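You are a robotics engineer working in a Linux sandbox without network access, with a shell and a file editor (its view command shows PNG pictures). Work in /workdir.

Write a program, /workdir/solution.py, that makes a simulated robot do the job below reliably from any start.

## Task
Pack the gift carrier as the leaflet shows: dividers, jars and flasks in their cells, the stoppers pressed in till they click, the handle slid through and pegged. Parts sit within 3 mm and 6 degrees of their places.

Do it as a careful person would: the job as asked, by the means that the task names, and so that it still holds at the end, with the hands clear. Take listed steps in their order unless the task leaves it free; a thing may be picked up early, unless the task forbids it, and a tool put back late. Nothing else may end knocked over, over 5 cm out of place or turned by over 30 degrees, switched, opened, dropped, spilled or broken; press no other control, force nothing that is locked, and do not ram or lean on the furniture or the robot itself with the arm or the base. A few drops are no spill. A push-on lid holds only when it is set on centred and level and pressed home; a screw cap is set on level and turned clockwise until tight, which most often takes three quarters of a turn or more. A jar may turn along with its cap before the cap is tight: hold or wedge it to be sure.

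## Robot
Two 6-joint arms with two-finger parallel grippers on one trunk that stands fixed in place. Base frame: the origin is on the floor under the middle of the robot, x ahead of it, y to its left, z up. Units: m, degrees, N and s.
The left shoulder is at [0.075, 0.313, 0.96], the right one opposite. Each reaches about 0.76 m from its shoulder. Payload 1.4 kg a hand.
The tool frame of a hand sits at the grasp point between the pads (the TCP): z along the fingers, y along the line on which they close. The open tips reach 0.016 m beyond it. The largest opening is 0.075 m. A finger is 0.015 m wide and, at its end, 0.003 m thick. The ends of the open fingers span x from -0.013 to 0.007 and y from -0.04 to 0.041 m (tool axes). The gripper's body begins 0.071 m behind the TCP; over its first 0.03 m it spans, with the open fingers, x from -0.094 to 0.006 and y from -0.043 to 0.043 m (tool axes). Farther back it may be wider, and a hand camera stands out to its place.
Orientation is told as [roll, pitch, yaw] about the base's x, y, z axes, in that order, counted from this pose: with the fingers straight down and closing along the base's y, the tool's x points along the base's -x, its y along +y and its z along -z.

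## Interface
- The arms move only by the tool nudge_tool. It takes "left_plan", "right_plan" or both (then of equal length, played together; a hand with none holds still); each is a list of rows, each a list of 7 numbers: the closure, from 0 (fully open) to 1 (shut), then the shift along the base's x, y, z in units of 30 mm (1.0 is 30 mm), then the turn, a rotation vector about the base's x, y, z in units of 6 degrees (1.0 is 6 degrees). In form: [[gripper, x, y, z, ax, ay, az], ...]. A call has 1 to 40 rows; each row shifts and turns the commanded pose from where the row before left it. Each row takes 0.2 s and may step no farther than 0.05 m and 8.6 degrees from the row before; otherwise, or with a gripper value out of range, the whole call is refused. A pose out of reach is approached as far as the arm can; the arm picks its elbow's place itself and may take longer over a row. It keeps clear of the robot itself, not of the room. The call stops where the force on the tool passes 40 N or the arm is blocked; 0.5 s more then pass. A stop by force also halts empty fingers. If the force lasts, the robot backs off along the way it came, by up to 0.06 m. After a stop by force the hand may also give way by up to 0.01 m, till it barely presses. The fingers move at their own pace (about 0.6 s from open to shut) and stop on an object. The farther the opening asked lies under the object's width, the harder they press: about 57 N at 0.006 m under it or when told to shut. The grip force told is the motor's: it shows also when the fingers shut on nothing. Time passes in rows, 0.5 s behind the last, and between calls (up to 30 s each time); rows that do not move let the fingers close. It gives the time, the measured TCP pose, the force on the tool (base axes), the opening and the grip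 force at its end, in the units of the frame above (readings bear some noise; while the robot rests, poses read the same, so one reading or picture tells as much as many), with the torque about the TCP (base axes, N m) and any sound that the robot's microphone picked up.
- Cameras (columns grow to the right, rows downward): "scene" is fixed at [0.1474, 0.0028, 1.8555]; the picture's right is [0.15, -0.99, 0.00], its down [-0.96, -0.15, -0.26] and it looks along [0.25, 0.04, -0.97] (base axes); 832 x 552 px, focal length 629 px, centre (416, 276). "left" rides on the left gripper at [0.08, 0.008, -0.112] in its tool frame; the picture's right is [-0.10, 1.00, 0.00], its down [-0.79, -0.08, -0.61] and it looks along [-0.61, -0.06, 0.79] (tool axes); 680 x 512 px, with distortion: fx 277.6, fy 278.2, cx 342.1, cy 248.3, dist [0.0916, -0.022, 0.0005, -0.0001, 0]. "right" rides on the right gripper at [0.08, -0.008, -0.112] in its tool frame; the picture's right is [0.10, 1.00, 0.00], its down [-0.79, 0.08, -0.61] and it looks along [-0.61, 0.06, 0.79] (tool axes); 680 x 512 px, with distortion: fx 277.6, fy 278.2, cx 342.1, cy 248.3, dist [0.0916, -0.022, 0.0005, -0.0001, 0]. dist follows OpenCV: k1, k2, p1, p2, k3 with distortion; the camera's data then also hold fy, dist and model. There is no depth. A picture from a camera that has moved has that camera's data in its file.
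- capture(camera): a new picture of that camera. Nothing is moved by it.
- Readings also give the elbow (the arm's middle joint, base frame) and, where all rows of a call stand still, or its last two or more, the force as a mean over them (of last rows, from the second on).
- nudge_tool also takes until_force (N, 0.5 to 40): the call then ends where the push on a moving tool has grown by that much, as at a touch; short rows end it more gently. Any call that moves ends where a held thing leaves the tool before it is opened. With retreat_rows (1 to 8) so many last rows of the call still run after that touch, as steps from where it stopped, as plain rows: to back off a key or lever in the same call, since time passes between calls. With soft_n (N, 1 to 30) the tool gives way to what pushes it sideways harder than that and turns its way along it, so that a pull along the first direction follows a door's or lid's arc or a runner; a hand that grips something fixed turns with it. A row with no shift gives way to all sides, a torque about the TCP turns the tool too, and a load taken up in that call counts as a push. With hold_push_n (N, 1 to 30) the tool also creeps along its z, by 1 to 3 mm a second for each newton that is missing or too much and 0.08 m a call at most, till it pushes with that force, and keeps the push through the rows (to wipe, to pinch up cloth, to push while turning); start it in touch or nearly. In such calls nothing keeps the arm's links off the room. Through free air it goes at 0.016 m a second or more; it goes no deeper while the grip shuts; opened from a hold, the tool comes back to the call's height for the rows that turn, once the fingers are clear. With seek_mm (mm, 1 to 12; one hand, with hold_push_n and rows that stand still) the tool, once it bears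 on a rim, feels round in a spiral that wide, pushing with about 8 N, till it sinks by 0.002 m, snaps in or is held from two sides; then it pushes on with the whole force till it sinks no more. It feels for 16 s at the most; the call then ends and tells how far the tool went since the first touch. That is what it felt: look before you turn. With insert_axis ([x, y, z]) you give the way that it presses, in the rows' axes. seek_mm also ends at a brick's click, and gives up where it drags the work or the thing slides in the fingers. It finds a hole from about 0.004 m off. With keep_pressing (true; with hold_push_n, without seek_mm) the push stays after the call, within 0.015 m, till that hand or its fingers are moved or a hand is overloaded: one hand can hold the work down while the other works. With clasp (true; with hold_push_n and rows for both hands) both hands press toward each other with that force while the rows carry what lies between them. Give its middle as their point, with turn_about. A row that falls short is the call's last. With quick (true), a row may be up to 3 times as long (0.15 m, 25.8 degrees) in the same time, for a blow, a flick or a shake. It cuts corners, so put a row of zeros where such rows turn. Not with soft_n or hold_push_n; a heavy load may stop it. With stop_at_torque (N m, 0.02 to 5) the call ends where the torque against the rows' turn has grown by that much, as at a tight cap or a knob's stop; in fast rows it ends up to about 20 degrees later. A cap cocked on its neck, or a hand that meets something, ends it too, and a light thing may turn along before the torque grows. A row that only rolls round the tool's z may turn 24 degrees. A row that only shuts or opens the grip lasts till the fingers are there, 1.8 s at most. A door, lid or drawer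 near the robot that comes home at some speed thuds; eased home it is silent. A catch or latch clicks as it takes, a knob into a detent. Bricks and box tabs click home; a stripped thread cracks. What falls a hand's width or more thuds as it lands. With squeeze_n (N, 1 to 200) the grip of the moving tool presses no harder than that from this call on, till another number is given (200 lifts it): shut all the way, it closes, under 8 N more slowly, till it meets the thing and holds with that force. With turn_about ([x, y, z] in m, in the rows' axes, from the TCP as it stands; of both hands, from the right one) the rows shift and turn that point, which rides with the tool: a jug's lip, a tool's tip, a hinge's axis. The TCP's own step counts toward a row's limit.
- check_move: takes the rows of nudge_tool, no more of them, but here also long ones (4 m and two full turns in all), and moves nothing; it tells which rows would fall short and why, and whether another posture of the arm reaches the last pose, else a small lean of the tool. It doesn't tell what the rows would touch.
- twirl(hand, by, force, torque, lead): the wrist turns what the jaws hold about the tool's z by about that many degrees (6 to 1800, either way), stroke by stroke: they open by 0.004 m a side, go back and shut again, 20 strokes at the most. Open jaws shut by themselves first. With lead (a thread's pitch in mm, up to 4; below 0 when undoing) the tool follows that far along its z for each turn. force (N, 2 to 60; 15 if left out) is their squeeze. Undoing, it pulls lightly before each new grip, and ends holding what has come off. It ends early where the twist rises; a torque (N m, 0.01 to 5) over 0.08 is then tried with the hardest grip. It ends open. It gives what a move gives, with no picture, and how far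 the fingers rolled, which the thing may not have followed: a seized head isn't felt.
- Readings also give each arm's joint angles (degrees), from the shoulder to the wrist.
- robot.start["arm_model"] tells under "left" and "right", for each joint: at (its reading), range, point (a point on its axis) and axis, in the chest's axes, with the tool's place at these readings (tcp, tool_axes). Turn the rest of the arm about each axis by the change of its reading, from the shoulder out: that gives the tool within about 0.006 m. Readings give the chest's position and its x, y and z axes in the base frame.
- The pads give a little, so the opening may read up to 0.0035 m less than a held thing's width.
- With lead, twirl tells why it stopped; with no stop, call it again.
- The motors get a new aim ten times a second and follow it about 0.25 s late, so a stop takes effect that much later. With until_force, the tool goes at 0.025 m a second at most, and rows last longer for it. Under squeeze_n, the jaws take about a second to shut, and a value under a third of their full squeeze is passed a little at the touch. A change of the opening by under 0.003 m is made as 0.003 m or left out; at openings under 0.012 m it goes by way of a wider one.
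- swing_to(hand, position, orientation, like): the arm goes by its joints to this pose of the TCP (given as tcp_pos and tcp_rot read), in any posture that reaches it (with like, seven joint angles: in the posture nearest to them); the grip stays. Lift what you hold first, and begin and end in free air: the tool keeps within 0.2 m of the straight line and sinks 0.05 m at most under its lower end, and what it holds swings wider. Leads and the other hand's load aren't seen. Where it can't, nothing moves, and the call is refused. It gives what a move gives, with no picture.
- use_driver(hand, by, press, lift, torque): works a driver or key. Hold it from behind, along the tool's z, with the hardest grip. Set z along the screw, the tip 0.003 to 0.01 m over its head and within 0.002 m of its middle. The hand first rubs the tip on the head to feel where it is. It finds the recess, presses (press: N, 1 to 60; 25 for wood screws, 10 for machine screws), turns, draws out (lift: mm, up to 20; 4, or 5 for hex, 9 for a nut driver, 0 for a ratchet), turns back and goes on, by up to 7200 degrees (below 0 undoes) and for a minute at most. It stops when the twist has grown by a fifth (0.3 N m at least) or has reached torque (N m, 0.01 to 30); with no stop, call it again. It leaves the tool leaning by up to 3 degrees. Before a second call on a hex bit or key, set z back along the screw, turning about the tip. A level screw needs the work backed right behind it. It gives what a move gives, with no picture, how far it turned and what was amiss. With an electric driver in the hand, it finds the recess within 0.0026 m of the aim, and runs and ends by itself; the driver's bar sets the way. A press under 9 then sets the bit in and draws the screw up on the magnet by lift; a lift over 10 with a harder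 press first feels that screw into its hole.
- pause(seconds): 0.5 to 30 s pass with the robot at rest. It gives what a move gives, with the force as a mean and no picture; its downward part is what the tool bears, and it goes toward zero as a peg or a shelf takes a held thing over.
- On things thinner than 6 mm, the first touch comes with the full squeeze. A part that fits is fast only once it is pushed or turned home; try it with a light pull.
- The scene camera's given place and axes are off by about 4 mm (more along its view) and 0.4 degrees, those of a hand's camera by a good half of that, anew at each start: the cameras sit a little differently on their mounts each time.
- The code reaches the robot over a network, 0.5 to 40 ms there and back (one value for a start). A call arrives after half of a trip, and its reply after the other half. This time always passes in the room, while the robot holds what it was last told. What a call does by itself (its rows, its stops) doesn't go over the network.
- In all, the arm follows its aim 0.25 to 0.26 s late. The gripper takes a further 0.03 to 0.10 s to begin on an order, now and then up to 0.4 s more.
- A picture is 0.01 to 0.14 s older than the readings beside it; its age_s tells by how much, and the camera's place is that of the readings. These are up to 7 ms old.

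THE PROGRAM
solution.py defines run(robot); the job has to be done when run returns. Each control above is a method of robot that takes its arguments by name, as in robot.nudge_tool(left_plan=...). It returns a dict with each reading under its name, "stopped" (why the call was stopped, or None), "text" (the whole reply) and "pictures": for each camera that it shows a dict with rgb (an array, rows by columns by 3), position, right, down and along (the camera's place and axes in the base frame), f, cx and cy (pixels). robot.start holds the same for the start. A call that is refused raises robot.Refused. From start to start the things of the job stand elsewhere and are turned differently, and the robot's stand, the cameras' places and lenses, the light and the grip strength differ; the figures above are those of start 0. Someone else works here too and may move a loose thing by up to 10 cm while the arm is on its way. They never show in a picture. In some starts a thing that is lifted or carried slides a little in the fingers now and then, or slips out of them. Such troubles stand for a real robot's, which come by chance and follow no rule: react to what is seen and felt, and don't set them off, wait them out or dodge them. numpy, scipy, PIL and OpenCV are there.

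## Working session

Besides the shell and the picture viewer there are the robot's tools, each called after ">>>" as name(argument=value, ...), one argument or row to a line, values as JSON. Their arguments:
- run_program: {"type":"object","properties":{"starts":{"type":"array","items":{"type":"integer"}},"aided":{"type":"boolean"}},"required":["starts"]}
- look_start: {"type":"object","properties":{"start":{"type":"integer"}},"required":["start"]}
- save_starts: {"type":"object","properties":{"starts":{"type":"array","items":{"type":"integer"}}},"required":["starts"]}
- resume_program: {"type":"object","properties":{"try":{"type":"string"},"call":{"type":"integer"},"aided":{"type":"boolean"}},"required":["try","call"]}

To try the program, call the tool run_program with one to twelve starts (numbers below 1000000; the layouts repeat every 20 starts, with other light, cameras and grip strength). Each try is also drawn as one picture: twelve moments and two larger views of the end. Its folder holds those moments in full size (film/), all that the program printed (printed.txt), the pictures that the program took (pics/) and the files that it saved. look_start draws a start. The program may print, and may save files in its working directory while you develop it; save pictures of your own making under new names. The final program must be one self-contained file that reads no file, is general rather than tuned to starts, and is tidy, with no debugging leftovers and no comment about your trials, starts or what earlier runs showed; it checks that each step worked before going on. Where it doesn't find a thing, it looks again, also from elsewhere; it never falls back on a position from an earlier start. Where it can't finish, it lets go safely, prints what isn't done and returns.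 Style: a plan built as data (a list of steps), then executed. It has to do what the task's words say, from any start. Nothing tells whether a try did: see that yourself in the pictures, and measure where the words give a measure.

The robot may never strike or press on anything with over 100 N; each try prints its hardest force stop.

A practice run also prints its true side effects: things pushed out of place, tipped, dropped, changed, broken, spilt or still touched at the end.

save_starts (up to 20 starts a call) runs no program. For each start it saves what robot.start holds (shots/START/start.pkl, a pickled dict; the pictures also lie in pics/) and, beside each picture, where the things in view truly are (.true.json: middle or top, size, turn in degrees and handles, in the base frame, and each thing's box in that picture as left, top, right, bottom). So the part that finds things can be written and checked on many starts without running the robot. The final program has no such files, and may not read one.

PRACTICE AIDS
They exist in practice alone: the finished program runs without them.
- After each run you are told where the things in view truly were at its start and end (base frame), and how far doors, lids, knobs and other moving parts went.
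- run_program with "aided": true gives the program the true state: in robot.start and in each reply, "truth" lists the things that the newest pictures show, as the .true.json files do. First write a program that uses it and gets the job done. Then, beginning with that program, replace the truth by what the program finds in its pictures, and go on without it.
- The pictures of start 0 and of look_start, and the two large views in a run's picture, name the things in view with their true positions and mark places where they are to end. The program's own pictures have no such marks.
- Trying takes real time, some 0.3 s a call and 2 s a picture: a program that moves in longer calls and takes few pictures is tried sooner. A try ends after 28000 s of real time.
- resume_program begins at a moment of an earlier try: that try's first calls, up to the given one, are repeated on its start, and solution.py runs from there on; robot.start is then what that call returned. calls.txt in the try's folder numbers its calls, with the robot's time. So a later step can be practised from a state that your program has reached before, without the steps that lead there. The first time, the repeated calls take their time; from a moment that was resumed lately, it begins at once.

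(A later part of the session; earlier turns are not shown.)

```bash
cd /workdir; cat src/n_job.py src/k_plan.py
```

```text
# ---------------------------------------------------------------- the steps of the job

class Survey:
    """Looks over the table, and finds anew whatever is not where it was."""

    name, attempts = "finding the parts", 14

    def done(self, rig):
        return rig.surveyed and rig.table.carrier

    def ready(self, rig):
        return True

    def perform(self, rig):
        views = rig.tour()
        if rig.table is None:
            rig.calibrate(views)
        table = rig.table
        kinds = [KINDS["carrier"]] if rig.holder else KINDS.values()
        for thing in [thing for thing in table.things if thing.kind in kinds and not thing.step]:
            try:
                locate(rig, thing, best_views(thing.kind, thing.T, views, table.screens(thing), 8))
            except Lost:
                table.lose(thing)
        for kind in kinds:
            steps = [step for step in PACKING if step.kind is kind and step.host(table) and not step.part(table)]
            table.search(kind, views, [step.place(table) for step in steps if table.lost], 4 + 8 * min(rig.tried[self], 3))
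            for step, thing in itertools.product(steps, table.of(kind)):
                if norm(thing.T[:3, 3] - step.place(table)[:3, 3]) < 12 * MM:
                    step.claim(table, thing)
        rig.surveyed = rig.tried[self] > 2 or all(len(table.of(kind)) == CONTENTS.get(kind.name, 1) for kind in kinds)


class DrawNear:
    """Slides the carrier to where both arms reach it well."""

    name, attempts = "drawing the carrier near", 3

    def done(self, rig):
        table = rig.table
        return table and table.carrier and norm(table.carrier.T[:2, 3] - table.berth) < 25 * MM

    def ready(self, rig):
        return rig.table and rig.table.carrier and not rig.holder

    def perform(self, rig):
        table, carrier = rig.table, rig.table.carrier
        carrier.T = carrier.twin_near(pose(turn(-90 * DEG * EZ)))
        berth = berth_for_carrier(rig, carrier)
        if berth is not None:
            arm, _ = take(rig, carrier, 1 * MM * EZ, Stand(berth, 1 * MM * EZ))
            try:
                expect(arm.line(berth @ inverse(carrier.twin_near(berth)) @ arm.goal, pace=8 * MM, rest=2), "sliding the carrier")
            finally:
                let_go(arm, 5 * MM)
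                carrier.T = carrier.twin_near(berth)
                table.put(carrier, pose(turn(EZ * heading(carrier.T[:3, 0])), np.r_[carrier.T[:2, 3], TABLE]))
            locate(rig, carrier, [rig.look(arm.side), rig.look("scene")], 3, 0.1, 0.02)
        table.berth = carrier.T[:2, 3]


SET_DOWN = Insertion.lower, Insertion.release
PRESS_HOME = Insertion.lodge, Insertion.release, Insertion.press
CENTRE = Insertion.centre, Insertion.release


class Pack:
    """Packs one part. Its `seat` and its `way` out are given in the carrier's frame, in millimetres.

    Before the `narrows`, which lie at these distances from the seat, it has to be `within` so much of its line.
    It sits `on` the part of an earlier step, or else in the carrier itself. `ending` is what brings it home.
    """

    attempts = 7

    def __init__(self, name, seat, way, narrows, ending=SET_DOWN, within=1.5, yaw=0, on=None, short=(), swing=0):
        self.name, self.kind = f"the {name} at {seat[0]:g} mm from the carrier's middle", KINDS[name]
        self.seat, self.way = pose(turn(EZ * yaw * DEG), np.array(seat) * MM), np.array(way) * MM
        self.narrows, self.within = [each * MM for each in narrows], within * MM
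        self.ending, self.on, self.short, self.swing = ending, on, short, swing

    def part(self, table):
        return next((thing for thing in table.things if thing.step is self), None)

    def host(self, table):
        return self.on.part(table) if self.on else table.carrier

    def place(self, table):
        """Where the part has to end."""
        if not self.on:
            return table.carrier.T @ self.seat
        return self.host(table).twin_near(self.on.place(table)) @ inverse(self.on.seat) @ self.seat

    def claim(self, table, thing):
        """Notes that a thing is in. A stopper that has clicked is one with its flask."""
        thing.step, thing.host = self, self.host(table)
        if thing.clicked:
            thing.T, thing.host.shape = self.place(table), STOPPERED_FLASK

    def done(self, rig):
        thing = rig.table and self.part(rig.table)
        if not thing or self.ending is PRESS_HOME:
            return thing and thing.clicked
        place = self.place(rig.table)
        miss = norm(thing.middle - carry(place, self.kind.middle[None])[0])
        lean = angle_between(thing.twin_near(place)[:3, 2], place[:3, 2])
        return miss < (3.0 if thing.refits > 1 else 2.2) * MM and lean < 5 * DEG

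    def ready(self, rig):
        thing = rig.table and self.part(rig.table)
        return rig.table and self.host(rig.table) and not (thing and thing.refits > 3)

    def perform(self, rig):
        table, arm = rig.table, rig.holder
        if arm and (arm.held.kind is not self.kind or arm.failures % 4 == 3 and self.kind.tint is not CARD):
            with contextlib.suppress(NoWay if arm.held.kind is self.kind else ()):
                set_aside(rig, arm)
        thing, R = self.part(table), table.carrier.T[:3, :3]
        if thing:
            thing.refits += 1
            back = 0.5 * MM if self.ending is CENTRE else self.narrows[-1] + LEAD_IN
            stand = Stand(self.place(table), R @ unit(self.way) * back, short=self.short)
            arm = fetch(rig, thing, stand.way, stand)
        else:
            stand = Stand(self.place(table), R @ self.way, short=self.short, swing=self.swing)
            arm = rig.holder or fetch(rig, self.next_part(table), 40 * MM * EZ, stand)
        Insertion(rig, arm, self, stand).perform()

    def next_part(self, table):
        loose = [thing for thing in table.of(self.kind) if not thing.step]
        if not loose:
            raise Lost(f"no {self.kind.name} is in sight")
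        return min(loose, key=lambda thing: thing.T[0, 3] + 0.1 * (thing.T[2, 2] < 0.9) + 0.1 * thing.handicap.max())


FLASKS = [Pack("flask", (x, 32.5, 5.5), (0, 0, 80), [56, -4]) for x in (65, 0, -65)]
BAR = Pack("handle", (0, 0, 141), (262, 0, 0), [238, 38], CENTRE, 2.0)
PACKING = [
    Pack("long divider", (0, 0, 5.5), (0, 0, 68), [44], short=(15, 28), swing=32),
    *[Pack("short divider", (x, 0, 5.5), (0, 0, 80), [56], yaw=90, short=(12,)) for x in (-32.5, 32.5)],
    *FLASKS,
    *[Pack("stopper", (x, 32.5, 109.4), (0, 0, 35), [11], PRESS_HOME, 1.0, on=flask) for x, flask in zip((65, 0, -65), FLASKS)],
    *[Pack(name, (x, -32.5, 5.5), (0, 0, 80), [56, -4]) for name, x in (("ajvar jar", -65), ("plum butter jar", 0), ("apricot jar", 65))],
    BAR,
    *[Pack("peg", (x, 0, 135), (0, 0, 48), [24], within=1.0, on=BAR, short=(7, 13)) for x in (-116, 116)]]
PLAN = [Survey(), DrawNear(), *PACKING]


# ---------------------------------------------------------------- working through the plan

def recover(rig, trouble):
    """Gets both hands clear after something has gone wrong."""
    print(f"Trying again: {trouble}")
    rig.surveyed &= isinstance(trouble, NoWay) or bool(rig.holder and isinstance(trouble, Blocked))
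    for arm in sorted(rig.arms.values(), key=lambda arm: bool(arm.held or arm.refuge is not None)):
        with contextlib.suppress(Trouble, rig.robot.Refused):
            if arm.held:
                arm.failures += 1
                arm.open_to(0)
                if "left the tool" in str(trouble) or arm.opening < 1 * MM:
                    rig.table.lose(arm.held)
                    arm.held, rig.surveyed = None, False
            if arm.refuge is not None:
                arm.relax()
                arm.line(arm.refuge)
            if not arm.held:
                rig.park(arm)


def next_step(rig):
    return next((step for step in PLAN if rig.tried[step] < step.attempts and not step.done(rig) and step.ready(rig)), None)


def attempt(rig, step):
    rig.tried[step] += 1
    try:
        step.perform(rig)
    except (Trouble, rig.robot.Refused) as trouble:
        recover(rig, trouble)


def withdraw(rig):
    """Sets down what is still held and takes the hands clear."""
    for arm in sorted(rig.arms.values(), key=lambda arm: not arm.held):
        for _ in range(3):
            try:
                if arm.held:
                    set_aside(rig, arm)
                rig.park(arm)
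            except (Trouble, rig.robot.Refused) as trouble:
                recover(rig, trouble)


def run(robot):
    rig = Rig(robot)
    while step := next_step(rig):
        attempt(rig, step)
    withdraw(rig)
    undone = [step.name for step in PACKING if not step.done(rig)]
    print("Not done: " + "; ".join(undone) if undone else "The carrier is packed.")
# ---------------------------------------------------------------- choosing grips

BACK_OFF = 45 * MM


class Stand:
    """A pose at which a thing is taken or left; it comes and goes along `way`.

    `choices` are the poses that will do for the hand, with the play of the open fingers on each side and a cost.
    A thing may be let go some millimetres `short` of its place, and a card may be taken `askew` by some degrees,
    for it gives in its rack. At the far end of its way it is turned by `swing` degrees.
    """

    def __init__(self, T, way, plays=(4.5,), short=(), askew=(), swing=0):
        self.T, self.way, self.swing = T, np.asarray(way, float), swing
        hinge = pose(p=47 * MM * EZ)
        poses = ([T] + [moved(T, unit(way) * each * MM) for each in short]
                 + [T @ hinge @ pose(turn(EX * each * DEG)) @ inverse(hinge) for each in askew])
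        self.choices = [(each, play * MM, rank + 0.5 * tight) for rank, each in enumerate(poses) for tight, play in enumerate(plays)]

    def lift(self, T, side):
        """The motion that takes a thing from one of the choices to the far end of its way."""
        return pose(turn(EZ * self.swing * SIDES[side] * DEG), self.T[:3, 3] + self.way) @ pose(p=-T[:3, 3])


class Hold:
    """A way to have the hand on a thing at a stand: the thing's pose, the fingers' play and what it costs."""

    def __init__(self, T, play, cost):
        self.T, self.play, self.cost = T, play, cost


def backed(tools, distance):
    return tools @ pose(p=-distance * EZ)


def comfort(arm, tools, widths, play, lift, around, own, daring):
    """What it costs an arm to have its hand at each of a stack of poses on a thing, which comes or goes by the motion `lift`.

    The hand has to be clear of the solids `around`, less `daring`, and of the thing's `own` while it is open.
    """
    far = lift @ tools
    stages = [(tools, 0, around), (tools, play, around + own), (backed(tools, BACK_OFF / 2), play, around + own),
              (backed(tools, BACK_OFF), play, around + own), (far, 0, around)]
    way = (far - tools)[:, :3, 3]
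    stages += [(moved(tools, way * share), 0, around) for share in np.linspace(0, 1, int(norm(way).min() / 0.025) + 2)[1:-1]]
    angles = np.array([arm.chain.solve(stage[0]) for stage in stages])
    slack = arm.chain.slack(angles).min(axis=0)
    off_axis = norm(arm.chain.frames(angles[0])[1][:, 4, :2] - arm.chain.base[:2])
    live = np.flatnonzero((slack > 2 * DEG) & (off_axis > 0.11))
    room, cost = np.full(len(tools), np.inf), np.full(len(tools), np.inf)
    for q, (_, spare, solids) in zip(angles, stages):
        if len(live):
            balls = arm.balls(q[live], np.minimum(widths[live] + 2 * spare, OPEN))
            room[live] = np.minimum(room[live], solids.gap(*balls, most=10 * MM).min(axis=-1))
            live = live[room[live] > -daring]
    cost[live] = (3 * np.exp(-room[live] / (2 * MM)) + 2 * np.exp(-slack[live] / (6 * DEG))
                  + 0.8 * angle_between(tools[live, :3, 2], -EZ) ** 2 + 0.3 * (angles[0, live, 4:] ** 2) @ [1, 0.3])
    return cost


def holds(rig, arm, thing, stand, grips, widths, daring=0.0):
    """For each grip: the best way for an arm to have it on a thing at a stand."""
    kind, around = thing.kind, rig.surroundings(thing)
    best = [Hold(stand.T, 0, np.inf)] * len(grips)
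    for T, play, price in stand.choices:
        tools = T @ kind.twins @ grips[:, None]
        costs = np.full(tools.shape[:2], np.inf)
        worth_it = (tools[..., 2, 2] < 0) & np.array([[hold.cost > price + 1.5] for hold in best])
        if worth_it.any():
            costs[worth_it] = price + comfort(arm, tools[worth_it], widths[np.nonzero(worth_it)[0]], play,
                                              stand.lift(T, arm.side), around, kind.shape.solids.at(T), daring)
        best = [Hold(T @ kind.twins[row.argmin()], play, row.min()) if row.min() < hold.cost else hold for hold, row in zip(best, costs)]
    return best


def free_spots(rig, thing, count):
    """Places on the table or a board, well apart, with room for a thing and a hand, and the room of each."""
    table, size = rig.table, thing.kind.radius
    solids = table.solids(thing) + table.fittings
    level = cv2.morphologyEx(np.uint8(table.ground < BOARD), cv2.MORPH_GRADIENT, np.ones((3, 3))) == 0
    room, headroom = (
        cv2.distanceTransform(np.uint8(mask & (solids.gap(AREA + (table.ground + height)[..., None] * EZ, most=6 * MM) > 3 * MM)),
                              cv2.DIST_L2, 5) * CELL for mask, height in ((table.open & level, 6 * MM), (table.open, 36 * MM)))
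    reach = np.array([np.abs(norm(AREA[..., :2] - arm.chain.base[:2]) - 0.37) for arm in rig.arms.values()])
    worth = np.where(room > min(size, 30 * MM) + 6 * MM, np.minimum(room, size + 15 * MM) + 0.7 * np.minimum(headroom, 0.11), -9)
    for number in range(count):
        cell = np.unravel_index(np.argmax(worth - 0.3 * [*reach, *[reach.max(axis=0)] * 2][number % 4]), worth.shape)
        if worth[cell] > 0:
            yield AREA[cell] + table.ground[cell] * EZ, room[cell]
        worth[norm(AREA - AREA[cell]) < size + 40 * MM] = -9


def stopovers(rig, thing):
    """Stands at which a thing can be put down to be taken anew, each with a cost."""
    kind = thing.kind
    table, solids = rig.table, rig.table.solids(thing) + rig.table.fittings
    for place, room in free_spots(rig, thing, 8):
        for rest in kind.stopovers:
            upright = kind.round and rest[2, 2] > 0.9
            for yaw in [0] if upright else np.arange(0, 360 if kind.round else 180, 30) * DEG:
                T = pose(turn(yaw * EZ), place) @ moved(rest, -carry(rest, kind.middle[None])[0] * [1, 1, 0])
                under = cell_of(carry(T, kind.core))
                if (table.open[under] & (table.ground[under] == place[2])).all() and solids.gap(carry(T, kind.skin) + 5 * MM * EZ).min() > 4 * MM:
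                    yield Stand(T, 35 * MM * EZ), 2 + 4 * (kind.filled and not upright) + 2 * np.exp(-room / (40 * MM))


def first_leg(rig, thing, way_out, goal):
    """The arm, the grip, the hold and the next stand on the cheapest way to bring a thing to its goal."""
    kind, arms = thing.kind, list(rig.arms.values())
    askew = np.array([5, 10, 15]) * np.sign(thing.T[0, 1]) if kind.tint is CARD and thing.T[2, 2] > 0.9 and not thing.step else ()
    here = Stand(thing.T, way_out, (7.5, 3.5), askew=askew)
    for daring in (0, 3 * MM):
        stands, tolls, found = [here, goal], [0, 0], []
        for more in ([], stopovers(rig, thing))[:1 if thing.step or kind.tint is CARD or kind.shape is CARRIER else 2]:
            for stand, toll in more:
                stands.append(stand)
                tolls.append(toll)
            found += [[holds(rig, arm, thing, stand, kind.grips, kind.widths, daring) for arm in arms] for stand in stands[len(found):]]
            costs = np.array([[[hold.cost for hold in row] for row in rows] for rows in found])
            costs[0] += thing.handicap
            legs = np.array([(costs + cost + kind.costs).min(axis=(1, 2)) + toll + 0.1 for cost, toll in zip(costs, tolls)])
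            total, before = dijkstra(legs, indices=1, return_predecessors=True)
            if total[0] < 8 or not np.isfinite(costs[0]).any():
                break
        if before[0] >= 0:
            arm, grip = np.unravel_index((costs[0] + costs[before[0]] + kind.costs).argmin(), costs.shape[1:])
            return arms[arm], grip, found[0][arm][grip], stands[before[0]]
    raise NoWay(f"no way to handle the {kind.name}")


def vantage(rig, arm, points, across, solids, screens):
    """Joint angles from which a hand's camera sees the points well, looking along the axis `across` if it can."""
    count, draw, centre = 20000, rig.draw, points.mean(axis=0)
    bearing, rise, roll, pitch = draw.uniform([-180, 8, -180, -28], [180, 70, 180, 4], (count, 4)).T[..., None] * DEG
    distance = draw.uniform(0.16, 0.42, (count, 1))
    along_ray = turn(bearing * EZ) @ turn((np.pi / 2 + rise) * EY) @ turn(roll * EZ)
    cameras = pose(along_ray @ turn(pitch * EX), centre - distance * along_ray[..., 2])
    q = arm.chain.solve(cameras @ inverse(arm.chain.mount))
    worth = (0.25 + np.abs(along_ray[..., 2] @ across) ** 2) / distance[:, 0] - 0.5 * norm(np.nan_to_num(q - arm.q) * JOINT_COST)
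    live = np.flatnonzero((arm.chain.slack(q) > 7 * DEG) & (np.abs(q[:, 4]) < 65 * DEG)
                          & (norm(arm.chain.frames(q)[1][:, 4, :2] - arm.chain.base[:2]) > 0.12))
    batches = np.array_split(live[np.argsort(-worth[live])], len(live) // 300 + 1)
    live = list(itertools.islice((k for batch in batches for k in batch[arm.clearance(q[batch], solids, OPEN) > 1.4 * ROOM]), 80))
    if not len(live):
        raise NoWay(f"the {arm.side} camera cannot get a view")
    return q[max(live, key=lambda k: worth[k] * (1 - screens.hides(points, cameras[k, :3, 3]).mean()) ** 2)]


def berth_for_carrier(rig, carrier):
    """The pose, square and near the robot, to which the carrier can be slid, or its own if that is as good."""
    table = rig.table
    around = table.solids(carrier) + table.fittings
    outline = carrier.kind.skin[(carrier.kind.skin[:, 2] < 30 * MM) & (np.abs(carrier.kind.skin[:, :2]) > [0.1, 0.07]).any(axis=1)]
    x, y, yaw = np.meshgrid(np.arange(0.30, 0.5, 0.01), carrier.T[1, 3] + np.arange(-0.06, 0.061, 0.006), np.arange(-105, -74, 5) * DEG)
    poses = np.r_[carrier.T[None], pose(turn(yaw.reshape(-1, 1) * EZ), np.c_[x.ravel(), y.ravel(), np.full(x.size, TABLE)])]
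    poses = poses[(poses[:, 0, 3] > table.edge + 0.088) | (np.arange(len(poses)) == 0)]
    gaps = around.gap(carry(poses, outline[::3])).min(axis=1)
    cost = (((poses[:, 0, 3] - 0.36) / 0.04) ** 2 + (poses[:, 1, 3] / 0.15) ** 2 + ((heading(poses[:, :3, 0]) / DEG + 90) / 8) ** 2
            + 6 * np.exp(-gaps / (8 * MM)))
    cost[0] -= 1.5
    for k in np.argsort(cost):
        passed = stepped(carrier.T, step_to(carrier.T, poses[k]) * np.linspace(0, 1, 12)[:, None])
        if k == 0 or around.gap(carry(passed, outline)).min() > min(6 * MM, gaps[0] - 2 * MM):
            return poses[k] if k else None
```

>>> run_program(
  starts=[0,1,2,6,9,10,12,13],
  aided=true,
)

```text
start 0: the program ran to its end; ended at 986 s after 710 calls; force stops 0; side effects: none; picture: runs/025_start0/film.png
truly, at the start (base frame, m): gift carrier middle [0.505, 0.102, 0.846], turned -93.0 degrees; long card divider middle [0.604, -0.207, 0.798], turned -86.0 degrees; carrier handle middle [0.461, -0.183, 0.787], turned -93.0 degrees; small ajvar jar middle [0.466, 0.275, 0.818], turned -90.0 degrees; brandy flask middle [0.566, 0.451, 0.827], turned -90.0 degrees; small plum butter jar middle [0.485, 0.453, 0.818], turned 119.0 degrees; brandy flask middle [0.566, 0.363, 0.827], turned -90.0 degrees; small apricot jar middle [0.484, 0.356, 0.818], turned -145.0 degrees; brandy flask middle [0.566, 0.275, 0.827], turned -90.0 degrees; short card divider middle [0.554, -0.21, 0.798], turned -86.0 degrees; handle peg middle [0.367, -0.162, 0.777], turned -9.0 degrees; short card divider middle [0.506, -0.213, 0.798], turned -86.0 degrees; handle peg middle [0.397, -0.326, 0.777], turned 11.0 degrees; flask stopper middle [0.417, 0.427, 0.783], turned 91.0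 degrees; flask stopper middle [0.408, 0.307, 0.784], turned 47.0 degrees; flask stopper middle [0.358, 0.252, 0.784], turned 91.0 degrees
truly, at the end (base frame, m): gift carrier middle [0.416, 0.082, 0.846], turned -88.0 degrees; long card divider middle [0.417, 0.082, 0.794], turned -88.0 degrees; carrier handle middle [0.416, 0.082, 0.909], turned -88.0 degrees; small ajvar jar middle [0.384, 0.148, 0.814], turned -179.0 degrees; brandy flask middle [0.452, 0.018, 0.823], turned 156.0 degrees; small plum butter jar middle [0.385, 0.082, 0.814], turned 91.0 degrees; brandy flask middle [0.449, 0.147, 0.823], turned -154.0 degrees; small apricot jar middle [0.386, 0.017, 0.814], turned 151.0 degrees; brandy flask middle [0.45, 0.081, 0.823], turned -118.0 degrees; short card divider middle [0.418, 0.05, 0.794], turned -179.0 degrees; handle peg middle [0.412, 0.197, 0.914], turned 167.0 degrees; short card divider middle [0.416, 0.115, 0.794], turned -178.0 degrees; handle peg middle [0.42, -0.034, 0.914], turned -172.0 degrees; flask stopper middle [0.449, 0.147, 0.883], turned 22.0 degrees; flask stopper middle [0.45, 0.081, 0.883], turned 18.0 degrees; flask stopper middle [0.452, 0.018, 0.883], turned 39.0 degrees
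5@300 refit mine -1.1 2.2 -0.4 | true 0.1 1.8 -0.0 tilt 0
true 1.1 1.3 1.1 1.3 2.5 2.9 1.3 2.6 2.9 3.5 2.0 1.3 0.2 1.0 0.2
undone [] calls 710 real 939

start 1: the program ran to its end; ended at 818 s after 431 calls; force stops 0; side effects: none; picture: runs/025_start1/film.png
truly, at the start (base frame, m): gift carrier middle [0.493, 0.04, 0.846], turned -101.0 degrees; long card divider middle [0.601, -0.252, 0.798], turned -85.0 degrees; carrier handle middle [0.452, -0.265, 0.787], turned -85.0 degrees; small ajvar jar middle [0.468, 0.232, 0.818], turned -90.0 degrees; brandy flask middle [0.568, 0.408, 0.827], turned -90.0 degrees; small plum butter jar middle [0.473, 0.453, 0.818], turned -126.0 degrees; brandy flask middle [0.568, 0.32, 0.827], turned -90.0 degrees; small apricot jar middle [0.468, 0.32, 0.818], turned -90.0 degrees; brandy flask middle [0.568, 0.232, 0.827], turned -90.0 degrees; short card divider middle [0.552, -0.256, 0.798], turned -85.0 degrees; handle peg middle [0.389, -0.235, 0.792], turned -85.0 degrees; short card divider middle [0.504, -0.26, 0.798], turned -85.0 degrees; handle peg middle [0.425, -0.321, 0.777], turned 19.0 degrees; flask stopper middle [0.351, 0.448, 0.783], turned 162.0 degrees; flask stopper middle [0.407, 0.274, 0.784], turned -5.0 degrees; flask stopper middle [0.358, 0.128, 0.773], turned -71.0 degrees
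truly, at the end (base frame, m): gift carrier middle [0.413, -0.003, 0.846], turned -91.0 degrees; long card divider middle [0.413, -0.003, 0.794], turned -91.0 degrees; carrier handle middle [0.464, -0.264, 0.787], turned -85.0 degrees; small ajvar jar middle [0.468, 0.232, 0.818], turned -90.0 degrees; brandy flask middle [0.568, 0.408, 0.827], turned -90.0 degrees; small plum butter jar middle [0.473, 0.453, 0.818], turned -126.0 degrees; brandy flask middle [0.568, 0.32, 0.827], turned -90.0 degrees; small apricot jar middle [0.468, 0.32, 0.818], turned -90.0 degrees; brandy flask middle [0.568, 0.232, 0.827], turned -90.0 degrees; short card divider middle [0.566, -0.255, 0.798], turned -85.0 degrees; handle peg middle [0.402, -0.234, 0.792], turned -88.0 degrees; short card divider middle [0.413, 0.03, 0.794], turned 179.0 degrees; handle peg middle [0.445, -0.319, 0.777], turned 14.0 degrees; flask stopper middle [0.351, 0.448, 0.783], turned 162.0 degrees; flask stopper middle [0.407, 0.274, 0.784], turned -5.0 degrees; flask stopper middle [0.358, 0.128, 0.773], turned -71.0 degrees
0@75 the fingers missed the long divider pick<take<fetch
0@127 the long divider is not where it was best_fit<locate<pick<take<fetch
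0@177 the long divider is not where it was best_fit<locate<pick<take<fetch
0@235 the fingers missed the long divider pick<take<fetch
2@370 the right hand is held up creep<pick<take<fetch
2@428 the right hand is held up creep<pick<take<fetch
undone [2, 3, 4, 5, 6, 7, 8, 9, 10, 11, 12, 13, 14] calls 431 real 653

start 2: the program ran to its end; ended at 1296 s after 923 calls; force stops 0; side effects: none; picture: runs/025_start2/film.png
truly, at the start (base frame, m): gift carrier middle [0.406, 0.036, 0.846], turned -66.0 degrees; long card divider middle [0.554, -0.296, 0.798], turned -96.0 degrees; carrier handle middle [0.405, -0.279, 0.787], turned -96.0 degrees; small ajvar jar middle [0.411, 0.211, 0.818], turned 5.0 degrees; brandy flask middle [0.551, 0.53, 0.787], turned -178.0 degrees; small plum butter jar middle [0.418, 0.408, 0.818], turned -90.0 degrees; brandy flask middle [0.516, 0.356, 0.827], turned 144.0 degrees; small apricot jar middle [0.406, 0.321, 0.818], turned 0.0 degrees; brandy flask middle [0.507, 0.209, 0.827], turned 99.0 degrees; short card divider middle [0.505, -0.29, 0.798], turned -96.0 degrees; handle peg middle [0.319, -0.388, 0.777], turned 177.0 degrees; short card divider middle [0.457, -0.285, 0.798], turned -96.0 degrees; handle peg middle [0.475, -0.38, 0.777], turned 53.0 degrees; flask stopper middle [0.36, 0.421, 0.784], turned 15.0 degrees; flask stopper middle [0.284, 0.369, 0.772], turned 70.0 degrees; flask stopper middle [0.482, 0.425, 0.783], turned -141.0 degrees
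truly, at the end (base frame, m): gift carrier middle [0.37, 0.004, 0.846], turned -88.0 degrees; long card divider middle [0.37, 0.004, 0.794], turned 92.0 degrees; carrier handle middle [0.37, 0.005, 0.909], turned -88.0 degrees; small ajvar jar middle [0.336, 0.067, 0.814], turned -72.0 degrees; brandy flask middle [0.401, 0.07, 0.823], turned 114.0 degrees; small plum butter jar middle [0.337, 0.003, 0.814], turned -167.0 degrees; brandy flask middle [0.402, 0.006, 0.823], turned 93.0 degrees; small apricot jar middle [0.34, -0.061, 0.814], turned -52.0 degrees; brandy flask middle [0.405, -0.06, 0.823], turned -14.0 degrees; short card divider middle [0.372, -0.028, 0.794], turned -178.0 degrees; handle peg middle [0.365, 0.122, 0.914], turned 151.0 degrees; short card divider middle [0.369, 0.036, 0.794], turned -178.0 degrees; handle peg middle [0.375, -0.11, 0.914], turned -178.0 degrees; flask stopper middle [0.405, -0.06, 0.883], turned -53.0 degrees; flask stopper middle [0.402, 0.006, 0.883], turned 171.0 degrees; flask stopper middle [0.401, 0.07, 0.883], turned 143.0 degrees
5@328 refit mine 1.0 2.0 0.2 | true 1.1 2.7 -0.0 tilt 0
5@352 refit mine 3.0 -0.8 0.3 | true 3.0 -0.3 -0.0 tilt 0
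3@422 refit mine 2.0 1.4 -0.5 | true 2.2 2.2 -0.0 tilt 0
7@524 refit mine -1.0 -0.7 0.8 | true -0.9 -0.4 1.1 tilt 0
8@574 the stopper is not where it was best_fit<locate<pick<take<fetch
true 0.5 0.7 1.1 0.2 1.0 0.9 0.3 0.9 0.9 1.2 0.8 1.4 1.0 2.2 2.1
undone [] calls 923 real 1270

start 6: the program ran to its end; ended at 1375 s after 934 calls; force stops 0; side effects: none; picture: runs/025_start6/film.png
truly, at the start (base frame, m): gift carrier middle [0.426, 0.081, 0.846], turned -76.0 degrees; long card divider middle [0.547, -0.198, 0.798], turned -88.0 degrees; carrier handle middle [0.397, -0.202, 0.787], turned -88.0 degrees; small ajvar jar middle [0.436, 0.267, 0.818], turned 15.0 degrees; brandy flask middle [0.521, 0.59, 0.787], turned 2.0 degrees; small plum butter jar middle [0.428, 0.573, 0.788], turned 2.0 degrees; brandy flask middle [0.518, 0.37, 0.827], turned -90.0 degrees; small apricot jar middle [0.418, 0.37, 0.818], turned -90.0 degrees; brandy flask middle [0.518, 0.282, 0.827], turned -90.0 degrees; short card divider middle [0.497, -0.199, 0.798], turned -88.0 degrees; handle peg middle [0.364, -0.295, 0.777], turned -108.0 degrees; short card divider middle [0.449, -0.201, 0.798], turned -88.0 degrees; handle peg middle [0.334, -0.319, 0.777], turned 17.0 degrees; flask stopper middle [0.362, 0.447, 0.783], turned -125.0 degrees; flask stopper middle [0.333, 0.37, 0.784], turned -90.0 degrees; flask stopper middle [0.333, 0.187, 0.773], turned -60.0 degrees
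truly, at the end (base frame, m): gift carrier middle [0.37, 0.058, 0.846], turned -88.0 degrees; long card divider middle [0.37, 0.059, 0.794], turned -88.0 degrees; carrier handle middle [0.369, 0.059, 0.909], turned -88.0 degrees; small ajvar jar middle [0.334, 0.122, 0.814], turned -72.0 degrees; brandy flask middle [0.399, 0.125, 0.823], turned -63.0 degrees; small plum butter jar middle [0.337, 0.057, 0.814], turned 89.0 degrees; brandy flask middle [0.401, 0.06, 0.823], turned -141.0 degrees; small apricot jar middle [0.34, -0.008, 0.814], turned -154.0 degrees; brandy flask middle [0.403, -0.006, 0.823], turned 159.0 degrees; short card divider middle [0.371, 0.026, 0.794], turned -178.0 degrees; handle peg middle [0.374, -0.056, 0.914], turned -91.0 degrees; short card divider middle [0.369, 0.091, 0.794], turned -178.0 degrees; handle peg middle [0.364, 0.175, 0.914], turned -179.0 degrees; flask stopper middle [0.401, 0.06, 0.883], turned -165.0 degrees; flask stopper middle [0.403, -0.006, 0.883], turned 104.0 degrees; flask stopper middle [0.399, 0.125, 0.883], turned 54.0 degrees
3@192 lifting the flask: row 6 (left hand): the held thing left t fetch
8@482 the stopper is not where it was best_fit<locate<put_down<fetch
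5@588 refit mine -3.0 2.4 -0.1 | true -3.9 1.9 -0.0 tilt 0
10@727 refit mine 1.0 2.9 -0.1 | true -0.1 2.5 0.5 tilt 0
true 1.1 0.8 0.8 2.3 1.6 1.0 2.4 1.6 0.9 1.0 0.9 0.8 1.4 1.5 2.2
undone [] calls 934 real 1281

start 9: the program ran to its end; ended at 978 s after 693 calls; force stops 0; side effects: none; picture: runs/025_start9/film.png
truly, at the start (base frame, m): gift carrier middle [0.445, 0.043, 0.846], turned -89.0 degrees; long card divider middle [0.55, -0.25, 0.798], turned -90.0 degrees; carrier handle middle [0.4, -0.251, 0.787], turned -90.0 degrees; small ajvar jar middle [0.44, 0.241, 0.818], turned -80.0 degrees; brandy flask middle [0.475, 0.452, 0.827], turned 62.0 degrees; small plum butter jar middle [0.378, 0.533, 0.788], turned 5.0 degrees; brandy flask middle [0.518, 0.32, 0.827], turned -90.0 degrees; small apricot jar middle [0.418, 0.32, 0.818], turned -90.0 degrees; brandy flask middle [0.518, 0.232, 0.827], turned -90.0 degrees; short card divider middle [0.5, -0.25, 0.798], turned -90.0 degrees; handle peg middle [0.46, -0.363, 0.777], turned 20.0 degrees; short card divider middle [0.452, -0.251, 0.798], turned -90.0 degrees; handle peg middle [0.324, -0.38, 0.777], turned 123.0 degrees; flask stopper middle [0.291, 0.459, 0.773], turned 36.0 degrees; flask stopper middle [0.307, 0.295, 0.784], turned -28.0 degrees; flask stopper middle [0.357, 0.296, 0.784], turned 103.0 degrees
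truly, at the end (base frame, m): gift carrier middle [0.371, 0.023, 0.846], turned -87.0 degrees; long card divider middle [0.372, 0.023, 0.794], turned -87.0 degrees; carrier handle middle [0.371, 0.024, 0.909], turned -87.0 degrees; small ajvar jar middle [0.336, 0.085, 0.814], turned -156.0 degrees; brandy flask middle [0.407, -0.04, 0.823], turned -74.0 degrees; small plum butter jar middle [0.338, 0.022, 0.814], turned -162.0 degrees; brandy flask middle [0.401, 0.089, 0.823], turned -142.0 degrees; small apricot jar middle [0.341, -0.043, 0.814], turned -142.0 degrees; brandy flask middle [0.404, 0.023, 0.823], turned -118.0 degrees; short card divider middle [0.373, -0.009, 0.794], turned -177.0 degrees; handle peg middle [0.377, -0.092, 0.914], turned 164.0 degrees; short card divider middle [0.37, 0.056, 0.794], turned -177.0 degrees; handle peg middle [0.366, 0.14, 0.914], turned 149.0 degrees; flask stopper middle [0.407, -0.04, 0.883], turned -14.0 degrees; flask stopper middle [0.404, 0.023, 0.883], turned -81.0 degrees; flask stopper middle [0.401, 0.089, 0.883], turned 65.0 degrees
true 1.1 0.8 0.9 0.9 1.4 0.4 0.9 1.5 0.5 1.5 0.9 0.8 1.0 1.1 1.3
undone [] calls 693 real 926

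start 10: the program ran to its end; ended at 1171 s after 812 calls; force stops 0; side effects: none; picture: runs/025_start10/film.png
truly, at the start (base frame, m): gift carrier middle [0.425, 0.036, 0.846], turned -93.0 degrees; long card divider middle [0.492, -0.233, 0.798], turned -85.0 degrees; carrier handle middle [0.343, -0.247, 0.787], turned -85.0 degrees; small ajvar jar middle [0.368, 0.232, 0.818], turned -90.0 degrees; brandy flask middle [0.457, 0.42, 0.827], turned -92.0 degrees; small plum butter jar middle [0.37, 0.446, 0.818], turned 111.0 degrees; brandy flask middle [0.468, 0.32, 0.827], turned -90.0 degrees; small apricot jar middle [0.358, 0.315, 0.818], turned 64.0 degrees; brandy flask middle [0.473, 0.204, 0.827], turned 86.0 degrees; short card divider middle [0.443, -0.238, 0.798], turned -85.0 degrees; handle peg middle [0.309, -0.24, 0.777], turned -166.0 degrees; short card divider middle [0.395, -0.242, 0.798], turned -85.0 degrees; handle peg middle [0.308, -0.363, 0.777], turned -157.0 degrees; flask stopper middle [0.256, 0.219, 0.784], turned -61.0 degrees; flask stopper middle [0.225, 0.304, 0.771], turned -59.0 degrees; flask stopper middle [0.264, 0.465, 0.773], turned 37.0 degrees
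truly, at the end (base frame, m): gift carrier middle [0.364, 0.036, 0.846], turned -89.0 degrees; carrier handle middle [0.364, 0.034, 0.909], turned -89.0 degrees; small ajvar jar middle [0.331, 0.1, 0.814], turned -168.0 degrees; brandy flask middle [0.397, -0.031, 0.823], turned 143.0 degrees; small plum butter jar middle [0.332, 0.036, 0.814], turned 58.0 degrees; brandy flask middle [0.397, 0.035, 0.823], turned -131.0 degrees; small apricot jar middle [0.333, -0.029, 0.814], turned 11.0 degrees; brandy flask middle [0.396, 0.1, 0.823], turned 45.0 degrees; short card divider middle [0.365, 0.003, 0.794], turned -179.0 degrees; handle peg middle [0.362, 0.15, 0.914], turned -39.0 degrees; short card divider middle [0.364, 0.068, 0.794], turned -179.0 degrees; handle peg middle [0.367, -0.081, 0.914], turned 164.0 degrees; flask stopper middle [0.397, 0.035, 0.883], turned 112.0 degrees; flask stopper middle [0.397, -0.031, 0.883], turned -147.0 degrees; preserves board middle [0.383, 0.32, 0.771], turned -90.0 degrees; divider board middle [0.383, -0.243, 0.778], turned -85.0 degrees
6@298 the left arm was stopped: out of reach creep<pick<take<fetch
7@475 refit mine 1.2 -0.2 1.2 | true 1.6 -0.5 1.1 tilt 0
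true 0.5 0.9 0.8 2.5 1.5 1.6 2.6 1.6 1.6 0.8 0.9 0.9 2.0 2.0 1.5
undone [] calls 812 real 1179

start 12: the program ran to its end; ended at 1314 s after 902 calls; force stops 0; side effects: none; picture: runs/025_start12/film.png
truly, at the start (base frame, m): gift carrier middle [0.432, 0.008, 0.846], turned -101.0 degrees; long card divider middle [0.543, -0.265, 0.798], turned -90.0 degrees; carrier handle middle [0.393, -0.265, 0.787], turned -90.0 degrees; small ajvar jar middle [0.401, 0.248, 0.818], turned -88.0 degrees; brandy flask middle [0.509, 0.43, 0.827], turned 147.0 degrees; small plum butter jar middle [0.409, 0.441, 0.818], turned -108.0 degrees; brandy flask middle [0.514, 0.328, 0.827], turned -86.0 degrees; small apricot jar middle [0.414, 0.322, 0.818], turned -86.0 degrees; brandy flask middle [0.501, 0.206, 0.827], turned -61.0 degrees; short card divider middle [0.493, -0.265, 0.798], turned -90.0 degrees; handle peg middle [0.35, -0.397, 0.777], turned -11.0 degrees; short card divider middle [0.445, -0.265, 0.798], turned -90.0 degrees; handle peg middle [0.309, -0.382, 0.777], turned -58.0 degrees; flask stopper middle [0.294, 0.121, 0.773], turned -115.0 degrees; flask stopper middle [0.329, 0.317, 0.784], turned -86.0 degrees; flask stopper middle [0.334, 0.229, 0.784], turned -86.0 degrees
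truly, at the end (base frame, m): gift carrier middle [0.409, 0.01, 0.846], turned -91.0 degrees; long card divider middle [0.409, 0.01, 0.794], turned -91.0 degrees; carrier handle middle [0.409, 0.01, 0.909], turned -91.0 degrees; small ajvar jar middle [0.378, 0.076, 0.814], turned -167.0 degrees; brandy flask middle [0.442, 0.01, 0.823], turned 105.0 degrees; small plum butter jar middle [0.377, 0.01, 0.814], turned -150.0 degrees; brandy flask middle [0.442, 0.074, 0.823], turned -141.0 degrees; small apricot jar middle [0.377, -0.054, 0.814], turned -153.0 degrees; brandy flask middle [0.441, -0.058, 0.823], turned -151.0 degrees; short card divider middle [0.408, -0.022, 0.794], turned 179.0 degrees; handle peg middle [0.411, 0.125, 0.914], turned -88.0 degrees; short card divider middle [0.41, 0.042, 0.794], turned 179.0 degrees; handle peg middle [0.407, -0.106, 0.914], turned 179.0 degrees; flask stopper middle [0.442, 0.074, 0.883], turned -117.0 degrees; flask stopper middle [0.441, -0.058, 0.883], turned -103.0 degrees; flask stopper middle [0.442, 0.01, 0.883], turned -57.0 degrees
1@130 the right hand is held up creep<advance<lower
1@138 the carrier is not where it was best_fit<locate<anchor<both_views<check
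5@351 refit mine 0.4 2.2 -0.6 | true 1.3 1.4 -0.0 tilt 0
8@482 the stopper is not where it was best_fit<locate<pick<take<fetch
10@704 refit mine 0.3 -2.3 0.4 | true 0.5 -0.5 0.5 tilt 0
true 0.5 0.9 0.9 2.5 0.8 0.6 2.6 0.7 0.7 1.0 0.8 1.6 0.2 1.1 0.4
undone [] calls 902 real 1301

start 13: the program ran to its end; ended at 1008 s after 699 calls; force stops 0; side effects: none; picture: runs/025_start13/film.png
truly, at the start (base frame, m): gift carrier middle [0.431, 0.123, 0.846], turned -85.0 degrees; long card divider middle [0.549, -0.153, 0.798], turned -85.0 degrees; carrier handle middle [0.399, -0.165, 0.787], turned -85.0 degrees; small ajvar jar middle [0.395, 0.312, 0.818], turned 99.0 degrees; brandy flask middle [0.517, 0.538, 0.827], turned -143.0 degrees; small plum butter jar middle [0.418, 0.508, 0.818], turned -90.0 degrees; brandy flask middle [0.518, 0.42, 0.827], turned -90.0 degrees; small apricot jar middle [0.418, 0.42, 0.818], turned -90.0 degrees; brandy flask middle [0.518, 0.332, 0.827], turned -90.0 degrees; short card divider middle [0.499, -0.157, 0.798], turned -85.0 degrees; handle peg middle [0.337, -0.135, 0.792], turned -85.0 degrees; short card divider middle [0.451, -0.161, 0.798], turned -85.0 degrees; handle peg middle [0.449, -0.281, 0.777], turned -86.0 degrees; flask stopper middle [0.274, 0.542, 0.771], turned -163.0 degrees; flask stopper middle [0.341, 0.552, 0.783], turned -156.0 degrees; flask stopper middle [0.308, 0.384, 0.784], turned 50.0 degrees
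truly, at the end (base frame, m): gift carrier middle [0.371, 0.111, 0.846], turned -88.0 degrees; long card divider middle [0.371, 0.112, 0.794], turned -88.0 degrees; carrier handle middle [0.371, 0.111, 0.909], turned -88.0 degrees; small ajvar jar middle [0.336, 0.174, 0.814], turned 22.0 degrees; brandy flask middle [0.404, 0.047, 0.823], turned 77.0 degrees; small plum butter jar middle [0.339, 0.111, 0.814], turned -130.0 degrees; brandy flask middle [0.403, 0.176, 0.823], turned -154.0 degrees; small apricot jar middle [0.34, 0.046, 0.814], turned -167.0 degrees; brandy flask middle [0.404, 0.112, 0.823], turned -119.0 degrees; short card divider middle [0.372, 0.079, 0.794], turned -178.0 degrees; handle peg middle [0.367, 0.228, 0.914], turned -42.0 degrees; short card divider middle [0.37, 0.144, 0.794], turned -178.0 degrees; handle peg middle [0.374, -0.004, 0.914], turned -170.0 degrees; flask stopper middle [0.403, 0.176, 0.883], turned -34.0 degrees; flask stopper middle [0.404, 0.112, 0.883], turned 128.0 degrees; flask stopper middle [0.404, 0.047, 0.883], turned 21.0 degrees
9@458 refit mine -2.3 1.3 -0.0 | true -2.2 1.8 0.5 tilt 0
14@671 the right hand is held up creep<advance<lower
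true 1.1 0.7 0.7 1.2 0.6 1.4 1.2 0.5 1.5 1.4 1.2 1.1 0.2 1.4 1.0
undone [] calls 699 real 1012
```

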